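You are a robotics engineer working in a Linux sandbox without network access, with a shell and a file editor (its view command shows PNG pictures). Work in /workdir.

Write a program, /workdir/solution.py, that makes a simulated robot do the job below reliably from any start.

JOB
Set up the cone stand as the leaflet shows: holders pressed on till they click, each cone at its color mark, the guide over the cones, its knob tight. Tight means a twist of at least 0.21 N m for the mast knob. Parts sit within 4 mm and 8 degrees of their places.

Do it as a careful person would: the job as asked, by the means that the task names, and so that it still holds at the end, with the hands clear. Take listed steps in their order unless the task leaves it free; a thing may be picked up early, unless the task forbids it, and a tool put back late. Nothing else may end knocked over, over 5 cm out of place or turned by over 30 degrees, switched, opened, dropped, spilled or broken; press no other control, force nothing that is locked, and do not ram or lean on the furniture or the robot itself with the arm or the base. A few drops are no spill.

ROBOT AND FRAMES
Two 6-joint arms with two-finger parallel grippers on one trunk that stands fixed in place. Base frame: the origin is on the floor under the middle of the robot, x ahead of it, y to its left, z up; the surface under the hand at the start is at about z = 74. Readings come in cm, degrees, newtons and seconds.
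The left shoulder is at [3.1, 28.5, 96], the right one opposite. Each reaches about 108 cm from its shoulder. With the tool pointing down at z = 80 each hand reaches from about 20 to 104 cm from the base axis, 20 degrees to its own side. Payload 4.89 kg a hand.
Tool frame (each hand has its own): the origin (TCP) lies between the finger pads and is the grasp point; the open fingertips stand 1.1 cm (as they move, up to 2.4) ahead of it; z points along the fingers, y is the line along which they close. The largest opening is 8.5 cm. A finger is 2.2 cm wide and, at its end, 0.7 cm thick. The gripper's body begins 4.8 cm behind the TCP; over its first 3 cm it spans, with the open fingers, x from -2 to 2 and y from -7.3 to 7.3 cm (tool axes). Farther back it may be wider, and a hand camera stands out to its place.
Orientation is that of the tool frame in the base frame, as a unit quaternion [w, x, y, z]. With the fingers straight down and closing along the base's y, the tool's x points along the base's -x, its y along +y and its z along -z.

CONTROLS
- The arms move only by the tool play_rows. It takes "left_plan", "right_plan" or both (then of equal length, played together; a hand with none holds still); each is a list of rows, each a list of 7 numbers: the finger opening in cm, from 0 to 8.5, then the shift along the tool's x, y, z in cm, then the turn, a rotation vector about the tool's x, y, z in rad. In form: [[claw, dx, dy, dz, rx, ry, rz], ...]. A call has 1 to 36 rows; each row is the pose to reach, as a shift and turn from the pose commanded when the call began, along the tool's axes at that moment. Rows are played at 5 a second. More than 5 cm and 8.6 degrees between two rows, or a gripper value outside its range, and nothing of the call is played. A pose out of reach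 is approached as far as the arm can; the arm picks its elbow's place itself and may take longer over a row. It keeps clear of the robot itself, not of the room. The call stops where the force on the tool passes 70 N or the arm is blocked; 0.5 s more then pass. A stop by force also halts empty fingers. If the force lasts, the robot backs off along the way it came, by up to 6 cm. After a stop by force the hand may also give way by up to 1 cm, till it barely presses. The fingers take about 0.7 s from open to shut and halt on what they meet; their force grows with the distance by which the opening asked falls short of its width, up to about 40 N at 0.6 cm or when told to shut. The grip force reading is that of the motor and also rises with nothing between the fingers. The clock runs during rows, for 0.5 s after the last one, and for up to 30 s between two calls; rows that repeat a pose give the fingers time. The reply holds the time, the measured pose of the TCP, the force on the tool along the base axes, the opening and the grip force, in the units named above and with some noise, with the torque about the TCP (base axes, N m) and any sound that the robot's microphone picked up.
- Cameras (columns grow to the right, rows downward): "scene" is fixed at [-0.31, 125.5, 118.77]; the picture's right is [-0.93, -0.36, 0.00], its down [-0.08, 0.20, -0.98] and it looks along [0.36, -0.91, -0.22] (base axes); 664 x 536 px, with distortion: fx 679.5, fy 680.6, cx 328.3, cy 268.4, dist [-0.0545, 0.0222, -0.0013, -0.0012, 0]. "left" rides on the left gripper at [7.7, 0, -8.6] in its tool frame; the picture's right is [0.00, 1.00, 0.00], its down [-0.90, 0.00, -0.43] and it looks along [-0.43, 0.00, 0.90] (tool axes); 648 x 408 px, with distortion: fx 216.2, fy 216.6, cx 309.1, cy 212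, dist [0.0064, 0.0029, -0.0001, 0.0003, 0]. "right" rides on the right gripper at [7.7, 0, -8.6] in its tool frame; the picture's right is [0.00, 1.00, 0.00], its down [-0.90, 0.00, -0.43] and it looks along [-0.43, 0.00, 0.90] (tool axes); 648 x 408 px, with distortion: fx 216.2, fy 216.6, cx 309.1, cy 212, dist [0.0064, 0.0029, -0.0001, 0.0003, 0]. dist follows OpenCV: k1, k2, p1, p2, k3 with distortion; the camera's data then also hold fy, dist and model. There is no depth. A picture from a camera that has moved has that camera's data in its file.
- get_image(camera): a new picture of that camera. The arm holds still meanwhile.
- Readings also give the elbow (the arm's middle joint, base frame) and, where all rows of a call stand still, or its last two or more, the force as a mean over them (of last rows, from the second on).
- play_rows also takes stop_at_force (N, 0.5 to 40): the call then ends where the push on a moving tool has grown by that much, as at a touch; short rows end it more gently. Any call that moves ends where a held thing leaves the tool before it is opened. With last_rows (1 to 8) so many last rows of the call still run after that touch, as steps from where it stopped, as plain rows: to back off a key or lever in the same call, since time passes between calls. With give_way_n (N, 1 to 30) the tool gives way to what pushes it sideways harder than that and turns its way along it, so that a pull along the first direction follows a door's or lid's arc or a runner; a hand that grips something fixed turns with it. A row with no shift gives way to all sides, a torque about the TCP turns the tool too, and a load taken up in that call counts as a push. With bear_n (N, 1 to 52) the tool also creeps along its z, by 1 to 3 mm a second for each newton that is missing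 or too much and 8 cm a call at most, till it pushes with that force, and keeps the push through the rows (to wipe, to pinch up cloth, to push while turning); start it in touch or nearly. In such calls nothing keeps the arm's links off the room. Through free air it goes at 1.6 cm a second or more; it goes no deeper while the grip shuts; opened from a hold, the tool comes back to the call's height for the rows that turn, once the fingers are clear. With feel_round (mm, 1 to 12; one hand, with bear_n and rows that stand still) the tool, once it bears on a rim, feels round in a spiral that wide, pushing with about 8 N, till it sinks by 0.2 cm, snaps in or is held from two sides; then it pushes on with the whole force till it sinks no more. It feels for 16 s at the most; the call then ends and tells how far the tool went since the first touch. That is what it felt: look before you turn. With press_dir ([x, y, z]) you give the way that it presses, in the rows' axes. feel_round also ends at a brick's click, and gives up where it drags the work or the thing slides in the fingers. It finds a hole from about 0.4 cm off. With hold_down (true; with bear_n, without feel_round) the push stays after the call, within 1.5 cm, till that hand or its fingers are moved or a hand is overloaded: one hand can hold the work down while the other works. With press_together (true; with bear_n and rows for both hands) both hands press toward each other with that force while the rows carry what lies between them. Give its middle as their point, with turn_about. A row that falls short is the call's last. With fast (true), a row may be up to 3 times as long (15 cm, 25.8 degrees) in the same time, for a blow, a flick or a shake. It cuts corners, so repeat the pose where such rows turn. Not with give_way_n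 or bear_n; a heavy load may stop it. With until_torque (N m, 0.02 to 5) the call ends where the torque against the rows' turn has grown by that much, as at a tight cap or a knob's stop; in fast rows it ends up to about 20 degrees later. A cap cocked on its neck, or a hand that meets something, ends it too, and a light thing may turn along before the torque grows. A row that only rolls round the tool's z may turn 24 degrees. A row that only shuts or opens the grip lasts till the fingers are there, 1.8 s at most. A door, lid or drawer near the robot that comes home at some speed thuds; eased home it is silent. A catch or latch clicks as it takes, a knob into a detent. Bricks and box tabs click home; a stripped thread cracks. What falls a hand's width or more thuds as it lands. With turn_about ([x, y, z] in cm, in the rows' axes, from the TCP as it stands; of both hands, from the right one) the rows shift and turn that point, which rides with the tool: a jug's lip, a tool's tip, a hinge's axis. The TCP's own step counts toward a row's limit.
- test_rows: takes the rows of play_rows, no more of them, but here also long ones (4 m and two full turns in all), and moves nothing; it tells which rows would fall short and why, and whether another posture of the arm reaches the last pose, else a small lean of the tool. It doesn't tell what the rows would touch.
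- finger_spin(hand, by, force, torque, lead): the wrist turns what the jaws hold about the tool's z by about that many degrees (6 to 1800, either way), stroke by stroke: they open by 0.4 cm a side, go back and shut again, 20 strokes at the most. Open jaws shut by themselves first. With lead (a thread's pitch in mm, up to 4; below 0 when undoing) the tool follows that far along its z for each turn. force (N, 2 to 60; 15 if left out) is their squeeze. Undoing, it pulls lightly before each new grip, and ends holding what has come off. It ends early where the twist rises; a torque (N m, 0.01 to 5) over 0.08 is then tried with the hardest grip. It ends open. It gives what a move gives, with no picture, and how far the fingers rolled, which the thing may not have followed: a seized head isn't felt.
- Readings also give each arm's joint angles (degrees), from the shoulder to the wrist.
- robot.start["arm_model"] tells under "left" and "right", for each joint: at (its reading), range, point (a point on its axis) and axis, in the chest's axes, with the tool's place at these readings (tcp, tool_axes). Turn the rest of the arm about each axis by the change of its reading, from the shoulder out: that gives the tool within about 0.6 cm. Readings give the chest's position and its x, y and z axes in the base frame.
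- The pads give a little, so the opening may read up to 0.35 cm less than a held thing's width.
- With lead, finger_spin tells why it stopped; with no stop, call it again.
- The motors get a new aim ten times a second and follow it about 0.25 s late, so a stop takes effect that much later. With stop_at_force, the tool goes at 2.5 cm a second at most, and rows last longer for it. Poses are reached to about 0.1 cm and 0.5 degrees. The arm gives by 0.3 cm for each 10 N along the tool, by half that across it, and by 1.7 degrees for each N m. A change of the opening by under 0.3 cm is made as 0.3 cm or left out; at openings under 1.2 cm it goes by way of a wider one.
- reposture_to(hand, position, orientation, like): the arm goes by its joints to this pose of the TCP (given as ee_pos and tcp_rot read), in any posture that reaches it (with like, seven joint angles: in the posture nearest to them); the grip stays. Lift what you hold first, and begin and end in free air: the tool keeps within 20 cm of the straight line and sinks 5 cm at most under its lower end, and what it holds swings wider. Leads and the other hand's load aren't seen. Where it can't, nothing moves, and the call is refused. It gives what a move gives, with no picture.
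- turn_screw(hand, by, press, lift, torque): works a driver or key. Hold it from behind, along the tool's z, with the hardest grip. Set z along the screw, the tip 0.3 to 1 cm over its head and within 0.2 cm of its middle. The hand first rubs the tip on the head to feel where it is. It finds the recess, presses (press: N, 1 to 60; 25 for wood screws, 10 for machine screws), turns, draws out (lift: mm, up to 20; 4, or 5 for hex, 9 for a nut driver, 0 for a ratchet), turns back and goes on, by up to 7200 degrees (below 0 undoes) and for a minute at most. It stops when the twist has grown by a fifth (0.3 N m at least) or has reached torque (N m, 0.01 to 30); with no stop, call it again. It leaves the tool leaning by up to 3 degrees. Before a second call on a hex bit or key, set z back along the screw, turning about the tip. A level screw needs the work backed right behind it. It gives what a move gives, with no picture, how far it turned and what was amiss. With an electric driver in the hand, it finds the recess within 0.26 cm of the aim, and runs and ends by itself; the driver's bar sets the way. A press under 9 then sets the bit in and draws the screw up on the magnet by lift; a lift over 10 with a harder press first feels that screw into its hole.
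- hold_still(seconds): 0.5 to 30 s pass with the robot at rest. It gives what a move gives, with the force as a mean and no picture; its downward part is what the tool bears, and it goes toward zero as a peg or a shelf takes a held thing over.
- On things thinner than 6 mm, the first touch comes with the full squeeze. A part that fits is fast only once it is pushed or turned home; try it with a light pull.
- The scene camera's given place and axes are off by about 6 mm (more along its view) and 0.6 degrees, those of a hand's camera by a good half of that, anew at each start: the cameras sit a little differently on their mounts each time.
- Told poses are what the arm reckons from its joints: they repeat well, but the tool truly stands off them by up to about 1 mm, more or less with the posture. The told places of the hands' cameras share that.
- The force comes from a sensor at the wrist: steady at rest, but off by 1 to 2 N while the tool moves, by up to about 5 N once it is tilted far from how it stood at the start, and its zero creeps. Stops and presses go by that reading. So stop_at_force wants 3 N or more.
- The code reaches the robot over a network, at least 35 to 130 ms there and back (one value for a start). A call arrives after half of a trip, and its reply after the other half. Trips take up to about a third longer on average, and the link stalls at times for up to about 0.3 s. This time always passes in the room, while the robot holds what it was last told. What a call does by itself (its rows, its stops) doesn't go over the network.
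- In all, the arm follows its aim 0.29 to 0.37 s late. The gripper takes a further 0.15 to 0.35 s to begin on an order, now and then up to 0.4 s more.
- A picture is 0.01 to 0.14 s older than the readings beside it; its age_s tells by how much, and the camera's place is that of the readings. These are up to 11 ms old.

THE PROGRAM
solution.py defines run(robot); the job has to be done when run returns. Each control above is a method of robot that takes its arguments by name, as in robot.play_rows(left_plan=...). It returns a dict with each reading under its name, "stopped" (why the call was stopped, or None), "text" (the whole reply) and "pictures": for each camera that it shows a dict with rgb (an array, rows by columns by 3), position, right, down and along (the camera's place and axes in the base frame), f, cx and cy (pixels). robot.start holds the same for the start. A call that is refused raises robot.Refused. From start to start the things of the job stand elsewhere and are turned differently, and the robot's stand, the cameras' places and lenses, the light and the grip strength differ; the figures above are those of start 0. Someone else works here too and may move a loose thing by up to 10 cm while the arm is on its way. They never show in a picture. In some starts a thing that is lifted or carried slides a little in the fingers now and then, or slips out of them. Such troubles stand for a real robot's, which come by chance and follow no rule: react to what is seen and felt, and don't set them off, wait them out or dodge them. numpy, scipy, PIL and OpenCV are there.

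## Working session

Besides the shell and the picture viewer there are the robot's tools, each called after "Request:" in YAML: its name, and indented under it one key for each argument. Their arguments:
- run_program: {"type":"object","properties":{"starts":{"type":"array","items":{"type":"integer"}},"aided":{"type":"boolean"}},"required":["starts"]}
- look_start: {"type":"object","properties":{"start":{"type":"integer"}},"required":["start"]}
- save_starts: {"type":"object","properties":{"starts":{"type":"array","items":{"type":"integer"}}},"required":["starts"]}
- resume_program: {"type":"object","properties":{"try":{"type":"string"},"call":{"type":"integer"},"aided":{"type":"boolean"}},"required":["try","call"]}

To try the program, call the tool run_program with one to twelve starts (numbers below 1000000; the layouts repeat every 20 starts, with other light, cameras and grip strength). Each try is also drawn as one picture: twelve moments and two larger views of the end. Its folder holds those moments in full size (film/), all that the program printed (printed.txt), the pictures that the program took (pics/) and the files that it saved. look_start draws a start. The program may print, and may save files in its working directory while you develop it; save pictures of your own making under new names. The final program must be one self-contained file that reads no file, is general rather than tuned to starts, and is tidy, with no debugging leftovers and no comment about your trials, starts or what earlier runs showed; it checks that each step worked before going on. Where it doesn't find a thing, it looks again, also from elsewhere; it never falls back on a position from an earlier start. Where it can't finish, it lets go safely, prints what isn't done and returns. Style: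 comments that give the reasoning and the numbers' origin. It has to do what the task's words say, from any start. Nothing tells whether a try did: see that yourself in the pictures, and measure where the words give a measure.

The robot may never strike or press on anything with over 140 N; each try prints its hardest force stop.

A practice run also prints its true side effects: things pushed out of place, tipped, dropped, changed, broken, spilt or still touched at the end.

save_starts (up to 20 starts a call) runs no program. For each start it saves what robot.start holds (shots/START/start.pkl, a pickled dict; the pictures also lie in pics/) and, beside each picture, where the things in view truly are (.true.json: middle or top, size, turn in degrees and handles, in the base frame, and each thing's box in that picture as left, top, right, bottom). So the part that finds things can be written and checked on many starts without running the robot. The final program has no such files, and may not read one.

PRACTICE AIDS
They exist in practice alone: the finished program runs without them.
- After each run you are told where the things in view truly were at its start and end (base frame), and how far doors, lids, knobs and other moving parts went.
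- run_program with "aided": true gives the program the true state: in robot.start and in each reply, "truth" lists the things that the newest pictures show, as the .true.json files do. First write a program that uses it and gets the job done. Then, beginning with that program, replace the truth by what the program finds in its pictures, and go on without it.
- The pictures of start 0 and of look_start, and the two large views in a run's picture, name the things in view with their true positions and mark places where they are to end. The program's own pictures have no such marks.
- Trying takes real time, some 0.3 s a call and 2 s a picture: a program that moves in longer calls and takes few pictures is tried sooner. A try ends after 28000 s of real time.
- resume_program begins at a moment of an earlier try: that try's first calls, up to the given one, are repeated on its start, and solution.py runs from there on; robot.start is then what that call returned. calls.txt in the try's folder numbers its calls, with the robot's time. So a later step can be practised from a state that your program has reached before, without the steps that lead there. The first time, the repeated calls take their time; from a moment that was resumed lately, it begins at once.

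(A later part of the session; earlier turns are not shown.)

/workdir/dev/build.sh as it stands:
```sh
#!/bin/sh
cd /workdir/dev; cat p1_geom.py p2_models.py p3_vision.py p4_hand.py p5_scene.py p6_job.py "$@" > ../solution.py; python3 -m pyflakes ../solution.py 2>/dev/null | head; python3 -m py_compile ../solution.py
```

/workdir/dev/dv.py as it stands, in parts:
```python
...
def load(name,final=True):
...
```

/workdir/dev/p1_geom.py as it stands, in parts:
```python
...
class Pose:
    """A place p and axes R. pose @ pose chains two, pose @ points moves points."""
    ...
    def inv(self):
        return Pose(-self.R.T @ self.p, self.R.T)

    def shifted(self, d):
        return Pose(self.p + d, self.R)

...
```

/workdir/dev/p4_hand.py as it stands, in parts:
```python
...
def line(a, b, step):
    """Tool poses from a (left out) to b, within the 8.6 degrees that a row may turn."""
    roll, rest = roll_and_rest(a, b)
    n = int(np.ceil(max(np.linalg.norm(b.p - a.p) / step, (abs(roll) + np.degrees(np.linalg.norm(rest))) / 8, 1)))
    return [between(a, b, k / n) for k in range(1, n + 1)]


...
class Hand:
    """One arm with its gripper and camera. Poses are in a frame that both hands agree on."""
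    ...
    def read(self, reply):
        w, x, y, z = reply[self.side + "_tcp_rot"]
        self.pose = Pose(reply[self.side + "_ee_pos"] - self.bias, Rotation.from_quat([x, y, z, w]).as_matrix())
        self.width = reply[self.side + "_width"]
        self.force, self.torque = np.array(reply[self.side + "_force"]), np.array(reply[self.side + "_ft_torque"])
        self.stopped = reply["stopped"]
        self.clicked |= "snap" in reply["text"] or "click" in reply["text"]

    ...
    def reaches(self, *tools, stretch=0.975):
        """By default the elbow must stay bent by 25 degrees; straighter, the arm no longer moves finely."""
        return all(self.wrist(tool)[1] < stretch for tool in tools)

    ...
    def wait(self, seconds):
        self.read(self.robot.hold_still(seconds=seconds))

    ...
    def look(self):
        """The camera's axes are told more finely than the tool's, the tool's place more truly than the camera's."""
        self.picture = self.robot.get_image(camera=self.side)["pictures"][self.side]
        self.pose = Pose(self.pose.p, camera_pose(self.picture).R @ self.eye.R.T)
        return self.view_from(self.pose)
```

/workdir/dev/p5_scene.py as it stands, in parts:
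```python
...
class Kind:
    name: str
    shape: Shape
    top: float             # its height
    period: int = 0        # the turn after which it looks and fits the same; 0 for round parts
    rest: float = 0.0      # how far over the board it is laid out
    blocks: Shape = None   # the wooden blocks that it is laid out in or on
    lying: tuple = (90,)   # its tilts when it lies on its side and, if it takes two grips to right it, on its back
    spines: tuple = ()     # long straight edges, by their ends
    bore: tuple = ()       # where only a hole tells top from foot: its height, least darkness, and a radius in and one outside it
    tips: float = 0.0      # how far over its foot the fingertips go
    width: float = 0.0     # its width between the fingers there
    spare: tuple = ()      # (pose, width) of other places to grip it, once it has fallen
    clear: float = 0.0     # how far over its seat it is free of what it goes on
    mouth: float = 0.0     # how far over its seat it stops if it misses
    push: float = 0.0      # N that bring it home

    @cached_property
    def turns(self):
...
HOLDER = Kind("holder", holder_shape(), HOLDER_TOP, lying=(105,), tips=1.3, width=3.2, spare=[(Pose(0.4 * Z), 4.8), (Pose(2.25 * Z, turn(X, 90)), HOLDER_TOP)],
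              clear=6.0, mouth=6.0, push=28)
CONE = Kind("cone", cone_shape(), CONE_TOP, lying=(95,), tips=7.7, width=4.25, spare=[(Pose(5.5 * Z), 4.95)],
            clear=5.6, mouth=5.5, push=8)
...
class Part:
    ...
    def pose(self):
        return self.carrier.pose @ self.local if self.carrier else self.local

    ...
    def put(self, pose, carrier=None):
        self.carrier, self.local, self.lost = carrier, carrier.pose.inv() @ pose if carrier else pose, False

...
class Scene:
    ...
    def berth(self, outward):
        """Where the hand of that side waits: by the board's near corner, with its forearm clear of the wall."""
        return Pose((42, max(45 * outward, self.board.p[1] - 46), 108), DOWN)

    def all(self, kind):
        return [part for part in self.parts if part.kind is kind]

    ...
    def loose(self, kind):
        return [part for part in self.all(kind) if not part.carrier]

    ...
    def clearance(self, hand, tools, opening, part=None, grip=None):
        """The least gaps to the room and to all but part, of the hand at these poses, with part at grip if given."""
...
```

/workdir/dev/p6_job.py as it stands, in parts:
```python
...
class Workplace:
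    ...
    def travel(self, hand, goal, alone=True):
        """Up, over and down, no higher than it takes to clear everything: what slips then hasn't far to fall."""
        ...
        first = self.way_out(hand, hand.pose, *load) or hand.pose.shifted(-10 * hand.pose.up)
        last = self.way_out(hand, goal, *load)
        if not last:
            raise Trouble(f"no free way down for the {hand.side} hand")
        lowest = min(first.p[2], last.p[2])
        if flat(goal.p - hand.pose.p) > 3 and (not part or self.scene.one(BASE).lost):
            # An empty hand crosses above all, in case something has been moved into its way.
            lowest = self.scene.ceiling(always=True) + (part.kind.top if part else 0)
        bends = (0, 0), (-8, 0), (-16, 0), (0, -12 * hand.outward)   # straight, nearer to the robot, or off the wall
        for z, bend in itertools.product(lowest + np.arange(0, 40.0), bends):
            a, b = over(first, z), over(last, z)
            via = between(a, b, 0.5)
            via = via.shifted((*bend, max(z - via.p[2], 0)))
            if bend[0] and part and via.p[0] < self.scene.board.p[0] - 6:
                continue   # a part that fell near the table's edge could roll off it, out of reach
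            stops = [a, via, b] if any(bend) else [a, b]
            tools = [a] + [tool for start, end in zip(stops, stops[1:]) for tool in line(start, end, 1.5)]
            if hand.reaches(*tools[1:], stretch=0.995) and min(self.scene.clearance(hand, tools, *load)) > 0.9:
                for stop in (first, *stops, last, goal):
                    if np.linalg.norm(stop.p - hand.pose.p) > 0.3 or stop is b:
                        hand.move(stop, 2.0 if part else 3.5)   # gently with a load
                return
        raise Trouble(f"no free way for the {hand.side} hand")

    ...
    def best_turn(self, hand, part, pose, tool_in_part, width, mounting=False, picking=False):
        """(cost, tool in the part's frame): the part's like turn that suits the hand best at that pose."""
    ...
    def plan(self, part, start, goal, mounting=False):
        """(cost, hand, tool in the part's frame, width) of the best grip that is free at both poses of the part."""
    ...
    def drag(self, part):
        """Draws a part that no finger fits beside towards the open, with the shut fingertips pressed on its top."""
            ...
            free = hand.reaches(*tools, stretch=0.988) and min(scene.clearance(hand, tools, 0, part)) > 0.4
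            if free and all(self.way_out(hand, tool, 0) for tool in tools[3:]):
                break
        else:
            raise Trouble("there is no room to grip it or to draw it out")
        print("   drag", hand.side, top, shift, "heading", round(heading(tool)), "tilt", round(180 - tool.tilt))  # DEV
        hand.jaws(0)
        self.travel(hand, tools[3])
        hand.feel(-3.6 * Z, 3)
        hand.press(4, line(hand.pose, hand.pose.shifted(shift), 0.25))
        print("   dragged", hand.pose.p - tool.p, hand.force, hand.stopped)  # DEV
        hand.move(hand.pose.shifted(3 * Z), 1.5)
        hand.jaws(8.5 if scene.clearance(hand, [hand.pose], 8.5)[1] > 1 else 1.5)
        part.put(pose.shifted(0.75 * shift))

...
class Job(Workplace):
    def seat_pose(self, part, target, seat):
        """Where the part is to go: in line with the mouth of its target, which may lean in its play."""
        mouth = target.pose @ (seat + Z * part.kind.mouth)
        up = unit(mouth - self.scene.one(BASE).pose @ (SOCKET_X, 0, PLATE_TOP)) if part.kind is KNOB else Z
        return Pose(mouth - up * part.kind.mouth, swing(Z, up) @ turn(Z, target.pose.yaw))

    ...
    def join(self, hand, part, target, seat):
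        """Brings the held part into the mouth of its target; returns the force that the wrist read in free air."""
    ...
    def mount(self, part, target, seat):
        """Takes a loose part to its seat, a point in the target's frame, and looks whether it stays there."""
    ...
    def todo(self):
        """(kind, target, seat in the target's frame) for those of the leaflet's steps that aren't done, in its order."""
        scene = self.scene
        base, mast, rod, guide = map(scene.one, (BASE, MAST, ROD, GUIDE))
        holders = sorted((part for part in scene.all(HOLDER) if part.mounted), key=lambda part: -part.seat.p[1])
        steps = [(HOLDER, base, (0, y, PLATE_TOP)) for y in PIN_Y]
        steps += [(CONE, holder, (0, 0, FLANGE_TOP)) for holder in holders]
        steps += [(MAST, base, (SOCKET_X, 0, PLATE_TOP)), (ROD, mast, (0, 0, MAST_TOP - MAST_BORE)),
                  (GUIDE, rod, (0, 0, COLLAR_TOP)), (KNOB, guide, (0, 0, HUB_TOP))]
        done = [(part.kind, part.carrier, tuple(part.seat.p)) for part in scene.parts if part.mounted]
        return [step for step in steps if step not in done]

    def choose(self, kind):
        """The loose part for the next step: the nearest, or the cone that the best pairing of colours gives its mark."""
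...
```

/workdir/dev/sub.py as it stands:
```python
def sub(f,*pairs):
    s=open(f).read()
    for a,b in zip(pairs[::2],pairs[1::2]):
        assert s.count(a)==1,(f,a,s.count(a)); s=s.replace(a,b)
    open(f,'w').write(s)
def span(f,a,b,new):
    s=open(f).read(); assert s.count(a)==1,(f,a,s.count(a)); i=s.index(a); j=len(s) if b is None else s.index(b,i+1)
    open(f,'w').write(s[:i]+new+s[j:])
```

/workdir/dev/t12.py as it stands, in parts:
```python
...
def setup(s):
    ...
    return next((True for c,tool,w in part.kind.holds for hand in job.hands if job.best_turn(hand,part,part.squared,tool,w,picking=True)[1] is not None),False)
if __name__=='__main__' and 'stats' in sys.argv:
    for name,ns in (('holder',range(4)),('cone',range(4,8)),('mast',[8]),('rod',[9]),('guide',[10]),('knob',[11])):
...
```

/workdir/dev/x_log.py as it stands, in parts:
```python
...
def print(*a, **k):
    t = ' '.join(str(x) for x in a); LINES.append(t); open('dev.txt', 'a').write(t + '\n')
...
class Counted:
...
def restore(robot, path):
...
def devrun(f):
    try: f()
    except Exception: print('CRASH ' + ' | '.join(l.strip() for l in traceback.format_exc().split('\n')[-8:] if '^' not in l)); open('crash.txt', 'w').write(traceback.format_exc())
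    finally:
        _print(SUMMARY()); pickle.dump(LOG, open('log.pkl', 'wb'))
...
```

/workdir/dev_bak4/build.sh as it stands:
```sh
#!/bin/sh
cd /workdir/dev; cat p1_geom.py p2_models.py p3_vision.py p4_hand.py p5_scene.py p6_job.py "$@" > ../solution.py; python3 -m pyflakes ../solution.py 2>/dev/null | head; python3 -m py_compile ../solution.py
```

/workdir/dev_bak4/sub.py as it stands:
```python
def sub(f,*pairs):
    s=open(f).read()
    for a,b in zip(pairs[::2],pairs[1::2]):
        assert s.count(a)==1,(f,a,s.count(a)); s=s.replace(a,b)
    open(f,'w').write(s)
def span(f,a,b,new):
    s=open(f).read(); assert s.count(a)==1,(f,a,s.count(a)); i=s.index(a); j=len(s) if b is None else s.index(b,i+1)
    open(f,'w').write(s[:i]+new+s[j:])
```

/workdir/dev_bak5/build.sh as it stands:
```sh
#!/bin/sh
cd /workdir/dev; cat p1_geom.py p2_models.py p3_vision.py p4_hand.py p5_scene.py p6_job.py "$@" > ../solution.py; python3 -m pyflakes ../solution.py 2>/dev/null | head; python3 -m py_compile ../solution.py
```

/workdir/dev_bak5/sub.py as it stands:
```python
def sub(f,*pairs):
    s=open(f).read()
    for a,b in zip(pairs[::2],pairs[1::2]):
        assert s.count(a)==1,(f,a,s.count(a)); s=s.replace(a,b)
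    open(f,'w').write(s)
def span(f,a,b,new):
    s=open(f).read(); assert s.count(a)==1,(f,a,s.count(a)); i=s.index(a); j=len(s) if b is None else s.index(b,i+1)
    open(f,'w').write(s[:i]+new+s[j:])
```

```bash
cd /workdir/runs/039_start48; cat dev.txt | cut -c1-180; ls pics | head -30; sed -n 338,365p calls.txt
```

```text
   colours [-7496. -5800.]
SNAP mount cone call 337 cpu 1
MOUNT cone [61.901 22.204 77.615]
   track cone 0.75 [62.023 22.421 77.494] 73.1 94.3 2
   plan inf None
   drag left [63.744 28.069 79.437] [3.5 0.  0. ] heading -90 tilt 40
   dragged [ 3.533 -0.009 -0.458] [-0.6 -1.4  1.4] None
   track cone 0.7 [61.993 22.453 77.547] 72.8 94.6 5
   plan inf None
   drag left [63.735 28.092 79.461] [3.5 0.  0. ] heading -90 tilt 40
   dragged [ 3.572  0.028 -0.653] [ 0.  -1.2  0.9] None
   track cone 0.68 [62.019 22.424 77.533] 73.0 94.3 8
   plan inf None
   drag left [63.739 28.072 79.475] [3.5 0.  0. ] heading -90 tilt 40
   dragged [ 3.518 -0.022 -0.617] [-0.3 -1.   0.9] None
   track cone 0.68 [61.981 22.46  77.496] 72.6 94.3 11
   plan inf None
   drag left [63.737 28.097 79.43 ] [3.5 0.  0. ] heading -90 tilt 40
   dragged [ 3.471  0.013 -0.642] [ 0.2 -0.9  0.4] None
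   track cone 0.71 [61.989 22.46  77.517] 72.6 94.4 14
   plan inf None
   drag left [63.741 28.098 79.447] [3.5 0.  0. ] heading -90 tilt 40
   dragged [ 3.487  0.022 -0.639] [-0.1 -1.2  0.7] None
   track cone 0.67 [62.024 22.429 77.518] 72.4 94.3 17
   plan inf None
   drag left [63.786 28.064 79.453] [3.5 0.  0. ] heading -90 tilt 40
   dragged [ 3.482  0.026 -0.884] [ 0.2 -1.6  0.6] None
CRASH File "solution.py", line 2060, in g | return f(self, *a, **k) | File "solution.py", line 1875, in mount | hand = self.fetch(part, self.seat_pose(part, target, seat)) | File "
377_left.json
377_left.png
382_left.json
382_left.png
386_left.json
386_left.png
390_left.json
390_left.png
403_left.json
403_left.png
407_left.json
407_left.png
411_left.json
411_left.png
424_left.json
424_left.png
428_left.json
428_left.png
432_left.json
432_left.png
446_left.json
446_left.png
450_left.json
450_left.png
454_left.json
454_left.png
467_left.json
467_left.png
471_left.json
471_left.png
338 597.9 s play_rows
339 600.8 s play_rows
340 601.9 s play_rows
341 602.0 s get_image
342 603.2 s play_rows
343 606.3 s play_rows
344 607.5 s play_rows
345 607.6 s get_image
346 608.8 s play_rows
347 610.9 s play_rows
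348 612.0 s play_rows
349 612.2 s get_image
350 643.7 s play_rows
351 644.9 s play_rows
352 649.2 s play_rows
353 650.8 s play_rows
354 653.4 s play_rows
355 656.9 s play_rows
356 658.2 s play_rows
357 659.8 s play_rows
358 662.6 s play_rows
359 666.9 s play_rows
360 668.1 s play_rows
361 668.2 s get_image
362 669.4 s play_rows
363 671.6 s play_rows
364 672.7 s play_rows
365 672.8 s get_image
```

```bash
cd /workdir/dev; cat > k6.py <<'E'

def run(robot):
    def f():
        job = restore(Counted(robot, 337), '/workdir/runs/038_start48/snap_337.pkl')
        part = max(job.scene.all(CONE), key=lambda p: p.pose.tilt)
        part.put(Pose((62.02, 22.42, 77.52), part.pose.R))
        _feel, _press, _move = Hand.feel, Hand.press, Hand.move
        def tell(h, tag): print(tag, h.pose.p, h.force, h.stopped); h.look()
        def feel(h, *a): tell(h, 'before'); _feel(h, *a); tell(h, 'felt')
        def press(h, f, tools):
            for k in (0, 7):
                _press(h, f, tools[k:k + 7]); tell(h, 'pressed')
        Hand.feel, Hand.press = feel, press
        job.drag(part); tell(job.hands[0], 'end'); job.hands[0].wait(3); tell(job.hands[0], 'end')
    devrun(f)
E
./build.sh x_log.py k6.py
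```

```text
(no output)
```

Request:
resume_program:
  try: "038_start48"
  call: 337
  aided: true

```text
start 48: the program ran to its end; ended at 618 s after 16 calls; force stops 0; side effects: none; picture: runs/040_start48/film.png
truly, at the start (base frame, cm): cone stand base middle [63.4, 3.7, 78.7], turned -91.0 degrees; thread cone middle [63.3, 41.6, 80.6], turned 68.0 degrees; thread cone middle [50.9, 30.0, 80.6], turned -94.0 degrees; thread cone middle [59.1, 29.8, 80.6], turned -86.0 degrees; thread cone middle [49.0, 40.2, 80.6], turned 114.0 degrees; lower mast middle [67.1, -18.4, 81.9], turned -91.0 degrees; mast rod middle [67.0, -26.4, 82.7], turned -91.0 degrees; thread guide middle [47.8, 3.9, 77.0], turned -91.0 degrees; cone holder middle [43.8, -22.6, 77.1], turned -1.0 degrees; cone holder middle [46.4, -31.6, 77.1], turned 89.0 degrees; cone holder middle [60.5, -21.4, 77.1], turned -74.0 degrees; cone holder middle [63.2, -33.5, 77.1], turned -133.0 degrees; mast knob middle [49.0, -16.5, 75.8], turned 40.0 degrees; cone stand board middle [56.8, 3.8, 75.6], turned -91.0 degrees; cone stand leaflet middle [90.4, -1.4, 87.3], turned -94.0 degrees
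truly, at the end (base frame, cm): cone stand base middle [63.4, 3.9, 78.7], turned -91.0 degrees; thread cone middle [63.7, 27.9, 77.1], turned -31.0 degrees; thread cone middle [51.0, 30.0, 80.6], turned -94.0 degrees; thread cone middle [59.1, 29.9, 80.6], turned -85.0 degrees; thread cone middle [49.0, 40.2, 80.6], turned 114.0 degrees; lower mast middle [67.1, -18.4, 81.9], turned -91.0 degrees; mast rod middle [67.0, -26.4, 82.7], turned -91.0 degrees; thread guide middle [47.8, 3.9, 77.0], turned -91.0 degrees; cone holder middle [61.6, 7.6, 78.8], turned 60.0 degrees; cone holder middle [61.4, -7.3, 78.8], turned 135.0 degrees; cone holder middle [61.8, 15.1, 78.7], turned -74.0 degrees; cone holder middle [61.5, 0.1, 78.8], turned -133.0 degrees; mast knob middle [49.0, -16.5, 75.8], turned 40.0 degrees; cone stand board middle [56.8, 3.8, 75.6], turned -91.0 degrees; cone stand leaflet middle [90.4, -1.4, 87.3], turned -94.0 degrees; yellow t-shirt middle [90.9, 56.5, 77.6], its own corners (two of the hem, then the upper outer ends) [[90.4, 64.4, 74.5], [91.3, 57.2, 74.5], [81.1, 51.6, 74.5], [98.6, 62.0, 74.5]], the middle of its top edge [88.6, 48.1, 74.9], 21% lying open
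pecks 
before [63.82 27.52 84.94] [-0.7 -1.4  2.5] None | felt [63.76 27.51 81.98] [-1.5 -1.9  3.5] stopped in row 9 (left hand): the force on the t | pressed [65.56 27.58 81.88] [-1.2 -1.6  2.1] None | pressed [67.21 27.47 81.67] [-1.3 -1.8  1.7] None | end [67.23 27.45 84.69] [-0.7 -1.5  1.8] None | end [67.23 27.45 84.69] [-0.3 -1.3  1.8] None cpu 1
```

```bash
cd /workdir/runs/040_start48; cat dev.txt | cut -c1-180; python3 - <<'E'
import cv2,glob,numpy as np,pickle
fs=sorted(glob.glob('pics/*left.png'))[-6:]; print(fs)
ims=[cv2.resize((255*(cv2.imread(f)[100:380,170:450]/255)**.7).astype(np.uint8),None,fx=1.4,fy=1.4) for f in fs]
cv2.imwrite('/tmp/a.png',np.vstack([np.hstack(ims[:3]),np.hstack(ims[3:])]))
for e in pickle.load(open('log.pkl','rb')):
    t=e['truth']; t=t['things'] if isinstance(t,dict) else t
    print([(th['centre'],th['yaw'],th['tilt']) for th in t if th['name']=='thread cone' and th['tilt']>5])
E
```

```text
   drag left [63.808 28.04  79.381] [3.5 0.  0. ] heading -45 tilt 40
before [63.82 27.52 84.94] [-0.7 -1.4  2.5] None
felt [63.76 27.51 81.98] [-1.5 -1.9  3.5] stopped in row 9 (left hand): the force on the tool changed by as much as was asked; the commanded pose now lies on the row's line, as far
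pressed [65.56 27.58 81.88] [-1.2 -1.6  2.1] None
pressed [67.21 27.47 81.67] [-1.3 -1.8  1.7] None
   dragged [ 3.359 -0.089 -0.232] [-1.3 -1.8  1.7] None
end [67.23 27.45 84.69] [-0.7 -1.5  1.8] None
end [67.23 27.45 84.69] [-0.3 -1.3  1.8] None
['pics/383_left.png', 'pics/385_left.png', 'pics/387_left.png', 'pics/389_left.png', 'pics/392_left.png', 'pics/394_left.png']
[([63.7, 27.9, 77.2], -32.0, 95)]
[([63.7, 27.9, 77.1], -32.0, 95)]
[([63.7, 27.9, 77.1], -31.0, 95)]
[([63.7, 27.9, 77.1], -31.0, 95)]
[([63.7, 27.9, 77.1], -31.0, 95)]
[([63.7, 27.9, 77.1], -31.0, 95)]
```

View /tmp/a.png

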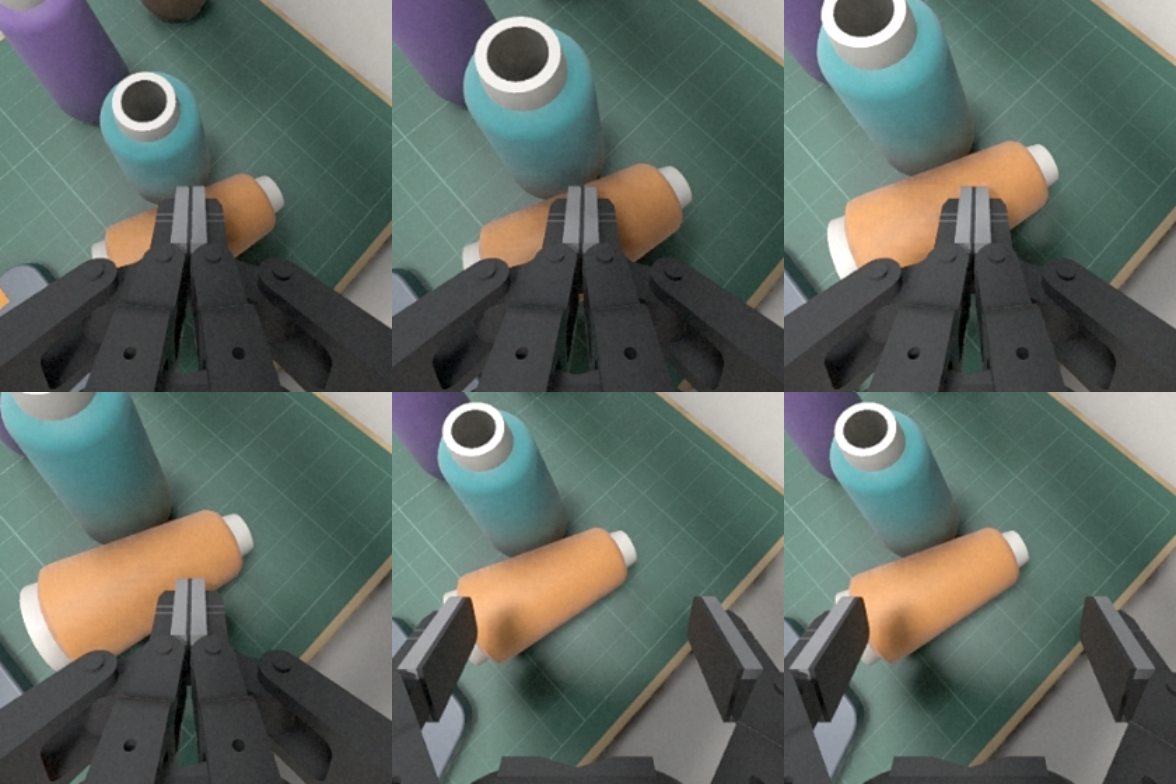

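```bash
cd /workdir/dev; python3 - <<'E'
from sub import *
sub('p6_job.py','''        hand.feel(-3.6 * Z, 3)
        hand.press(4, line(hand.pose, hand.pose.shifted(shift), 0.25))
''','''        force = max(hand.force[2] + 7, 1)   # tilted, the wrist reads some N in free air
        hand.feel(-3.6 * Z, 4)
        hand.press(force, [hand.pose] * 6 + line(hand.pose, hand.pose.shifted(shift), 0.25))
''')
E
cat > k6.py <<'E'

def run(robot):
    def f():
        job = restore(Counted(robot, 337), '/workdir/runs/038_start48/snap_337.pkl')
        def chroma(c): c = np.exp(c) - 5; return c - c.mean()
        job.marks = [chroma(c) for c in job.marks]
        for p in job.scene.all(CONE): p.colour = chroma(p.colour)
        kind, target, seat = job.todo()[0]
        job.mount(job.choose(kind), target, np.array(seat, float)); print('DONE')
    devrun(f)
E
./build.sh x_log.py k6.py
```

```text
(no output)
```

Request:
resume_program:
  try: "038_start48"
  call: 337
  aided: true

```text
start 48: the program ran to its end; ended at 752 s after 72 calls; force stops 0; side effects: none; picture: runs/041_start48/film.png
truly, at the start (base frame, cm): cone stand base middle [63.4, 3.7, 78.7], turned -91.0 degrees; thread cone middle [63.3, 41.6, 80.6], turned 68.0 degrees; thread cone middle [50.9, 30.0, 80.6], turned -94.0 degrees; thread cone middle [59.1, 29.8, 80.6], turned -86.0 degrees; thread cone middle [49.0, 40.2, 80.6], turned 114.0 degrees; lower mast middle [67.1, -18.4, 81.9], turned -91.0 degrees; mast rod middle [67.0, -26.4, 82.7], turned -91.0 degrees; thread guide middle [47.8, 3.9, 77.0], turned -91.0 degrees; cone holder middle [43.8, -22.6, 77.1], turned -1.0 degrees; cone holder middle [46.4, -31.6, 77.1], turned 89.0 degrees; cone holder middle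 [60.5, -21.4, 77.1], turned -74.0 degrees; cone holder middle [63.2, -33.5, 77.1], turned -133.0 degrees; mast knob middle [49.0, -16.5, 75.8], turned 40.0 degrees; cone stand board middle [56.8, 3.8, 75.6], turned -91.0 degrees; cone stand leaflet middle [90.4, -1.4, 87.3], turned -94.0 degrees
truly, at the end (base frame, cm): cone stand base middle [63.4, 3.9, 78.7], turned -91.0 degrees; thread cone middle [61.7, 15.1, 82.7], turned -29.0 degrees; thread cone middle [51.0, 30.0, 80.6], turned -94.0 degrees; thread cone middle [59.2, 29.8, 80.6], turned -85.0 degrees; thread cone middle [49.0, 40.2, 80.6], turned 114.0 degrees; lower mast middle [67.1, -18.4, 81.9], turned -91.0 degrees; mast rod middle [67.0, -26.4, 82.7], turned -91.0 degrees; thread guide middle [47.8, 3.9, 77.0], turned -91.0 degrees; cone holder middle [61.6, 7.6, 78.8], turned 60.0 degrees; cone holder middle [61.4, -7.3, 78.8], turned 135.0 degrees; cone holder middle [61.8, 15.1, 78.7], turned -74.0 degrees; cone holder middle [61.5, 0.1, 78.8], turned -133.0 degrees; mast knob middle [49.0, -16.5, 75.8], turned 40.0 degrees; cone stand board middle [56.8, 3.8, 75.6], turned -91.0 degrees; cone stand leaflet middle [90.4, -1.4, 87.3], turned -94.0 degrees
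pecks 0 
DONE cpu 53
```

```bash
cd /workdir/runs/041_start48; cat dev.txt | cut -c1-180
```

```text
   colours [-7496. -5800.]
SNAP mount cone call 337 cpu 1
MOUNT cone [61.901 22.204 77.615]
   track cone 0.77 [62.011 22.428 77.487] 73.1 94.2 2
   plan inf None
   drag left [63.73  28.078 79.436] [3.5 0.  0. ] heading -90 tilt 40
   dragged [ 3.487 -0.128 -0.147] [ 0.1 -3.1  6.6] None
   track cone 0.7 [63.675 21.983 77.513] 76.3 94.4 5
   plan 4.12 (array([62.951, 37.002, 74.843]), 0)
   pick cone left heading 76 lean 60 tool tilt 34
   track cone 0.75 [63.72  21.966 77.523] 76.6 94.4 5
   track cone 0.91 [63.71  21.98  77.531] 76.4 94.4 7
   grip cone [0.91 0.84 0.65 0.4  0.23] pad [ 0.015 -0.001  0.016] foot [0.015 0.043 0.017] rot [-0.029 -0.008  0.3  ] w 4.31 9
   track cone 0.88 [62.997 37.205 74.891] -44.7 0.4 10
   plan 0.01 False
   pick cone left heading 0 lean 0 tool tilt 0
   track cone 0.93 [62.967 37.168 74.851] -44.7 0.0 10
   track cone 0.9 [62.969 37.204 74.851] -44.7 0.0 12
   grip cone [0.89 0.79 0.55 0.51 0.45] pad [-0.004  0.008 -0.   ] foot [-0.004 -0.022 -0.   ] rot [ 0.2    0.001 -0.022] w 4.28 14
   measure base 0.78 moved [ 0.026 -0.018 -0.022] top [61.593  3.852 82.445] yaw -0.8 tilt 0.0 14
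   peck 0 sunk 0.97 off [0.017 0.001] [ 0.  -0.3 -0.6] None
   press 8 left [ 0.038 -0.044 -0.023] [-1.8  0.2  6.8] False
   measure base 0.78 moved [ 0.008  0.005 -0.012] top [61.602  3.858 82.433] yaw -0.8 tilt 0.0 15
   measure cone 0.92 moved [-0.078 -0.015  0.013] top [61.664 15.096 88.354] yaw -0.8 tilt 0.1 15
DONE
```

```bash
cd /workdir/dev; cat > t13.py <<'E'
# offline: carrying heights
exec(open('t12.py').read().split("if __name__")[0])
PATH=[]
tot={}
for s in range(20):
    job=setup(s); sc=job.scene; out=[]
    while job.todo():
        kind,target,seat=job.todo()[0]; seat=np.array(seat,float)
        part=sc.loose(kind)[0] if kind is CONE else job.choose(kind); sp=job.seat_pose(part,target,seat)
        cost,hand,tool,w=job.plan(part,part.pose,sp,True)
        for h in job.hands: h.pose=sc.berth(h.outward)
        if hand:
            hand.pose=part.pose@tool; hand.opening=0; hand.width=w; part.put(part.pose,hand)
            _,g=job.best_turn(hand,part,sp,part.local.inv(),hand.width,True); PATH.clear(); PATH.append(hand.pose)
            job.travel(hand,(sp@g).shifted(Z*(kind.clear+1.5)))
            feet=np.array([(t@part.local).p for a,b in zip(PATH,PATH[1:]) for t in line(a,b,1)])
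            h=feet[:,2]-74.9; out.append(f'{kind.name[0]}{h.max():.0f}/{len(h)}'); tot.setdefault(kind.name,[]).append((h.sum(),len(h),(h>9).sum(),(feet[:,0]<sc.board.p[0]-9).sum()))
            hand.opening=hand.width=8.5
        part.seat=Pose(seat); part.put(target.pose@part.seat,target)
    print(s,' '.join(out))
for k,v in tot.items(): print(k,np.round(np.mean(v,0),1))
E
time python3 t13.py
```

```text
0 h9/43 h9/46 h9/43 h9/39 c13/44 c9/33 c15/49 c15/71 m6/28 r17/38 g30/42 k30/53
1 h9/50 h9/41 h9/42 h9/40 c9/33 c9/39 c15/48 c15/71 m6/28 r17/38 g30/42 k30/58
2 h9/44 h9/44 h9/44 h9/39 c12/42 c9/33 c15/47 c15/73 m6/28 r17/38 g30/41 k30/58
3 h9/45 h9/40 h9/42 h9/39 c9/37 c9/37 c15/50 c15/71 m6/28 r17/38 g30/41 k30/55
4 h9/40 h9/41 h9/39 h9/36 c12/49 c9/33 c15/48 c14/65 m6/28 r17/38 g30/41 k30/63
5 h9/43 h9/40 h9/38 h9/32 c12/42 c9/37 c15/48 c15/65 m6/28 r17/38 g30/42 k30/61
6 h9/46 h9/40 h9/46 h9/38 c9/36 c9/39 c15/45 c15/73 m6/28 r17/38 g30/42 k30/51
7 h9/42 h9/36 h9/44 h9/37 c13/39 c9/34 c15/48 c15/72 m6/28 r17/38 g30/41 k30/62
8 h9/44 h9/39 h9/47 h9/32 c13/44 c9/36 c15/51 c15/71 m6/28 r17/38 g30/42 k30/54
9 h9/48 h9/43 h9/39 h9/41 c9/31 c9/38 c15/46 c15/71 m6/28 r17/38 g30/42 k30/53
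10 h9/49 h9/38 h9/42 h9/38 c13/41 c9/35 c14/53 c15/70 m6/28 r17/38 g30/42 k30/53
11 h9/45 h9/35 h9/39 h9/34 c10/45 c9/34 c15/49 c15/67 m6/28 r17/38 g30/41 k30/58
12 h9/44 h9/46 h9/44 h9/36 c12/43 c9/35 c15/47 c15/74 m6/28 r17/38 g30/41 k30/61
13 h9/43 h9/41 h9/44 h9/34 c11/43 c9/36 c15/48 c15/71 m6/28 r17/38 g30/41 k30/58
14 h9/49 h9/40 h9/48 h9/36 c13/40 c9/39 c15/48 c15/65 m6/28 r17/38 g30/41 k30/57
15 h9/47 h9/39 h9/43 h9/38 c12/45 c9/35 c14/51 c15/75 m6/28 r17/38 g30/41 k30/51
16 h9/41 h9/40 h9/40 h9/31 c9/28 c9/36 c15/49 c15/78 m6/25 r17/37 g30/41 k30/59
17 h9/42 h9/42 h9/44 h9/39 c9/40 c9/36 c15/52 c15/71 m6/28 r17/38 g30/42 k30/58
18 h9/44 h9/42 h9/42 h9/37 c9/29 c9/40 c13/46 c15/69 m6/28 r17/38 g30/42 k30/64
19 h9/48 h9/38 h9/48 h9/35 c13/46 c9/33 c15/46 c15/63 m6/28 r17/38 g30/41 k30/53
holder [233.9  41.2   2.2   3.5]
cone [514.1  48.6  31.5   1.6]
mast [132.5  27.8   0.    0. ]
rod [381.7  38.   22.    0. ]
guide [788.2  41.4  33.6   0. ]
knob [1176.4   57.    48.    11. ]
real	3m46.146s
user	3m45.681s
sys	0m0.552s
```

```bash
cd /workdir/dev; python3 - <<'E'
from sub import *
sub('p6_job.py','''        holders = sorted((part for part in scene.all(HOLDER) if part.mounted), key=lambda part: -part.seat.p[1])
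        steps =''','''        # The holders come from the right and the cones from the left: far places first, so none is carried over another.
        holders = sorted((part for part in scene.all(HOLDER) if part.mounted), key=lambda part: part.seat.p[1])
        steps =''',
'''        bends = (0, 0), (-8, 0), (-16, 0), (0, -12 * hand.outward)   # straight, nearer to the robot, or off the wall
''','''        bends = (0, 0), (-4, 0), (4, 0), (-8, 0), (8, 0), (-16, 0), (0, -12 * hand.outward)   # the last: off the wall
''',
'''            if bend[0] and part and via.p[0] < self.scene.board.p[0] - 6:
                continue   # a part that fell near the table's edge could roll off it, out of reach
''','''            inward = via.p[0] - self.scene.board.p[0]
            if part and (bend[0] < 0 and inward < -6 or bend[0] > 0 and inward > 12):
                continue   # a part that fell there could roll off the table, or under the leaflet
''')
E
sed -i 's/part=sc.loose(kind)\[0\] if kind is CONE/part=sc.loose(kind)[-1] if kind is CONE/; s/for s in range(20):/for s in range(int(sys.argv[1]),20,2):/' t13.py; sed -i 's/    while job.todo():/    while job.todo() and job.todo()[0][0] in (HOLDER,CONE):/' t13.py
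(python3 t13.py 1 > /tmp/o1.txt &); time python3 t13.py 0; sleep 5; cat /tmp/o1.txt
```

```text
0 h9/43 h9/46 h9/43 h9/39 c12/69 c9/36 c9/26 c9/31
2 h9/44 h9/44 h9/44 h9/39 c10/63 c9/35 c9/25 c9/24
4 h9/40 h9/41 h9/39 h9/36 c13/62 c9/35 c9/24 c9/33
6 h9/46 h9/38 h9/46 h9/38 c9/55 c9/33 c9/30 c9/31
8 h9/44 h9/39 h9/47 h9/32 c13/67 c9/37 c9/31 c9/30
10 h9/49 h9/38 h9/42 h9/34 c10/60 c9/37 c9/27 c9/27
12 h9/44 h9/46 h9/44 h9/36 c10/64 c9/36 c9/28 c9/26
14 h9/47 h9/40 h9/45 h9/36 c11/58 c9/36 c9/34 c9/27
16 h9/41 h9/40 h9/39 h9/31 c13/74 c9/33 c9/29 c9/28
18 h9/44 h9/41 h9/42 h9/37 c11/64 c9/32 c9/35 c9/29
holder [229.3  41.1   2.2   3.4]
cone [284.3  39.   14.1   1. ]
1 h9/49 h9/41 h9/42 h9/36 c9/54 c9/37 c9/32 c9/28
3 h9/44 h9/40 h9/42 h9/39 c9/54 c9/36 c9/30 c9/33
5 h9/40 h9/40 h9/38 h9/32 c12/60 c9/36 c9/31 c9/28
7 h9/42 h9/34 h9/44 h9/37 c12/68 c9/38 c9/27 c9/25
9 h9/48 h9/42 h9/39 h9/41 c9/55 c9/34 c9/30 c9/25
11 h9/43 h9/35 h9/39 h9/34 c9/51 c9/36 c9/26 c9/33
13 h9/41 h9/41 h9/44 h9/34 c11/63 c9/36 c9/31 c9/28
15 h9/47 h9/38 h9/43 h9/38 c10/66 c9/35 c9/30 c9/33
17 h9/42 h9/42 h9/44 h9/39 c9/54 c9/41 c9/29 c9/31
19 h9/48 h9/38 h9/44 h9/35 c9/48 c9/37 c9/24 c9/33
holder [227.4  40.5   2.1   3.7]
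cone [242.1  38.2   7.6   1. ]
real	1m23.367s
user	1m21.738s
sys	0m0.826s
```

```bash
cd /workdir/dev; python3 - <<'E'
from sub import *
sub('p6_job.py','''            if hand.reaches(*tools[1:], stretch=0.995) and min(self.scene.clearance(hand, tools, *load)) > 0.9:
''','''            sags = (0, 0.8) if part else (0,)   # a part that slides down a little in the fingers still has to pass
            gaps = (min(self.scene.clearance(hand, [tool.shifted(-sag * Z) for tool in tools], *load)) for sag in sags)
            if hand.reaches(*tools[1:], stretch=0.995) and all(least > 0.9 for least in gaps):
''')
sub('p5_scene.py','''    bore: tuple = ()       # where only a hole tells top from foot: its height, least darkness, and a radius in and one outside it
''','''    # Where only a hole tells top from foot: its height, its least darkness, and a radius in it and one outside it.
    # The logarithm of the brightness falls by 0.7 to 2 in the mast's hole, by under 0.45 on its shut end;
    # for the knob these are over 0.4 and under 0.1.
    bore: tuple = ()
''')
E
(timeout 500 python3 t5.py 1 3 5 7 9 11 13 15 17 19 > /tmp/o1.txt &); timeout 500 python3 t5.py 0 2 4 6 8 10 12 14 16 18; sleep 15; cat /tmp/o1.txt; ./build.sh x_log.py
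```

```text
0 [56.   6.6] m:R0/0>0/0 | r:R0/0>0/0 | g:L0/0>0/0 | k:R0/0>0/0 22s
2 [66.4 12.9] m:L10/1>10/1 | r:L20/1>20/1 | g:L0/1>0/1 | k:L0/0>0/1 21s
4 [51.2 10.2] m:R0/0>0/0 | r:R0/0>0/0 | g:L0/0>0/0 | k:L0/0>0/0 21s
6 [71.5 -4. ] m:R0/0>0/0 | r:R10/0>10/0 | g:R10/0>10/0 | k:R10/0>10/30 21s
8 [56.8  3.7] m:R0/-1>0/-1 | r:R0/-1>0/-1 | g:L0/-1>0/-1 | k:R0/0>0/-1 19s
10 [71.1 -0.1] m:R10/0>10/0 | r:R20/0>20/0 | g:R20/0>20/0 | k:R20/0>20/30 27s
12 [56.5 11. ] m:R0/0>0/0 | r:R0/0>0/0 | g:L0/0>0/0 | k:L0/0>0/0 23s
14 [56.3 -6.5] m:R0/0>0/0 | r:R0/0>0/0 | g:R0/0>0/0 | k:R0/0>0/0 22s
16 [71.5  6. ] m:R10/0>10/3 | r:R20/0>20/3 | g:L10/0>10/3 | k:L10/0>10/-27 22s
18 [71.5 11. ] m:R20/0>20/0 | r:R30/0>30/0 | g:L10/0>10/0 | k:L10/0>10/0 22s
1 [56.3  1.9] m:R0/0>0/0 | r:R0/0>0/0 | g:L0/0>0/0 | k:R0/0>0/0 22s
3 [61.3 -2.5] m:R0/0>0/0 | r:R0/0>0/0 | g:R0/0>0/0 | k:R0/0>0/0 19s
5 [56.2 12.8] m:R0/-1>0/-1 | r:L0/-1>0/-1 | g:L0/-1>0/-1 | k:L0/0>0/-1 17s
7 [72.  11.3] m:R20/0>20/0 | r:R30/0>30/0v2 | g:L10/0>10/0 | k:L10/0>10/0 21s
9 [65.9 -1.5] m:R0/-1>0/-1 | r:R10/-1>10/-1 | g:R10/-1>10/-1 | k:R10/0>10/-1 21s
11 [66.4  5.3] m:R0/0>0/0 | r:R10/0>10/0 | g:L0/0>0/0 | k:L10/0>10/0 22s
13 [66.2  9.6] m:R10/0>10/0 | r:R20/0>20/0 | g:L0/0>0/0 | k:L0/0>0/0 19s
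15 [71.5  6. ] m:R10/0>10/0 | r:R20/0>20/0v2 | g:L10/0>10/0 | k:L10/15>10/-15 29s
17 [61.8 11. ] m:R0/0>0/0 | r:R10/0>10/0v2 | g:L0/0>0/0 | k:L0/0>0/0 23s
19 [71.1 -0.4] m:R10/0>10/0 | r:R20/0>20/0 | g:R20/0>20/0 | k:R20/0>20/15 26s
```

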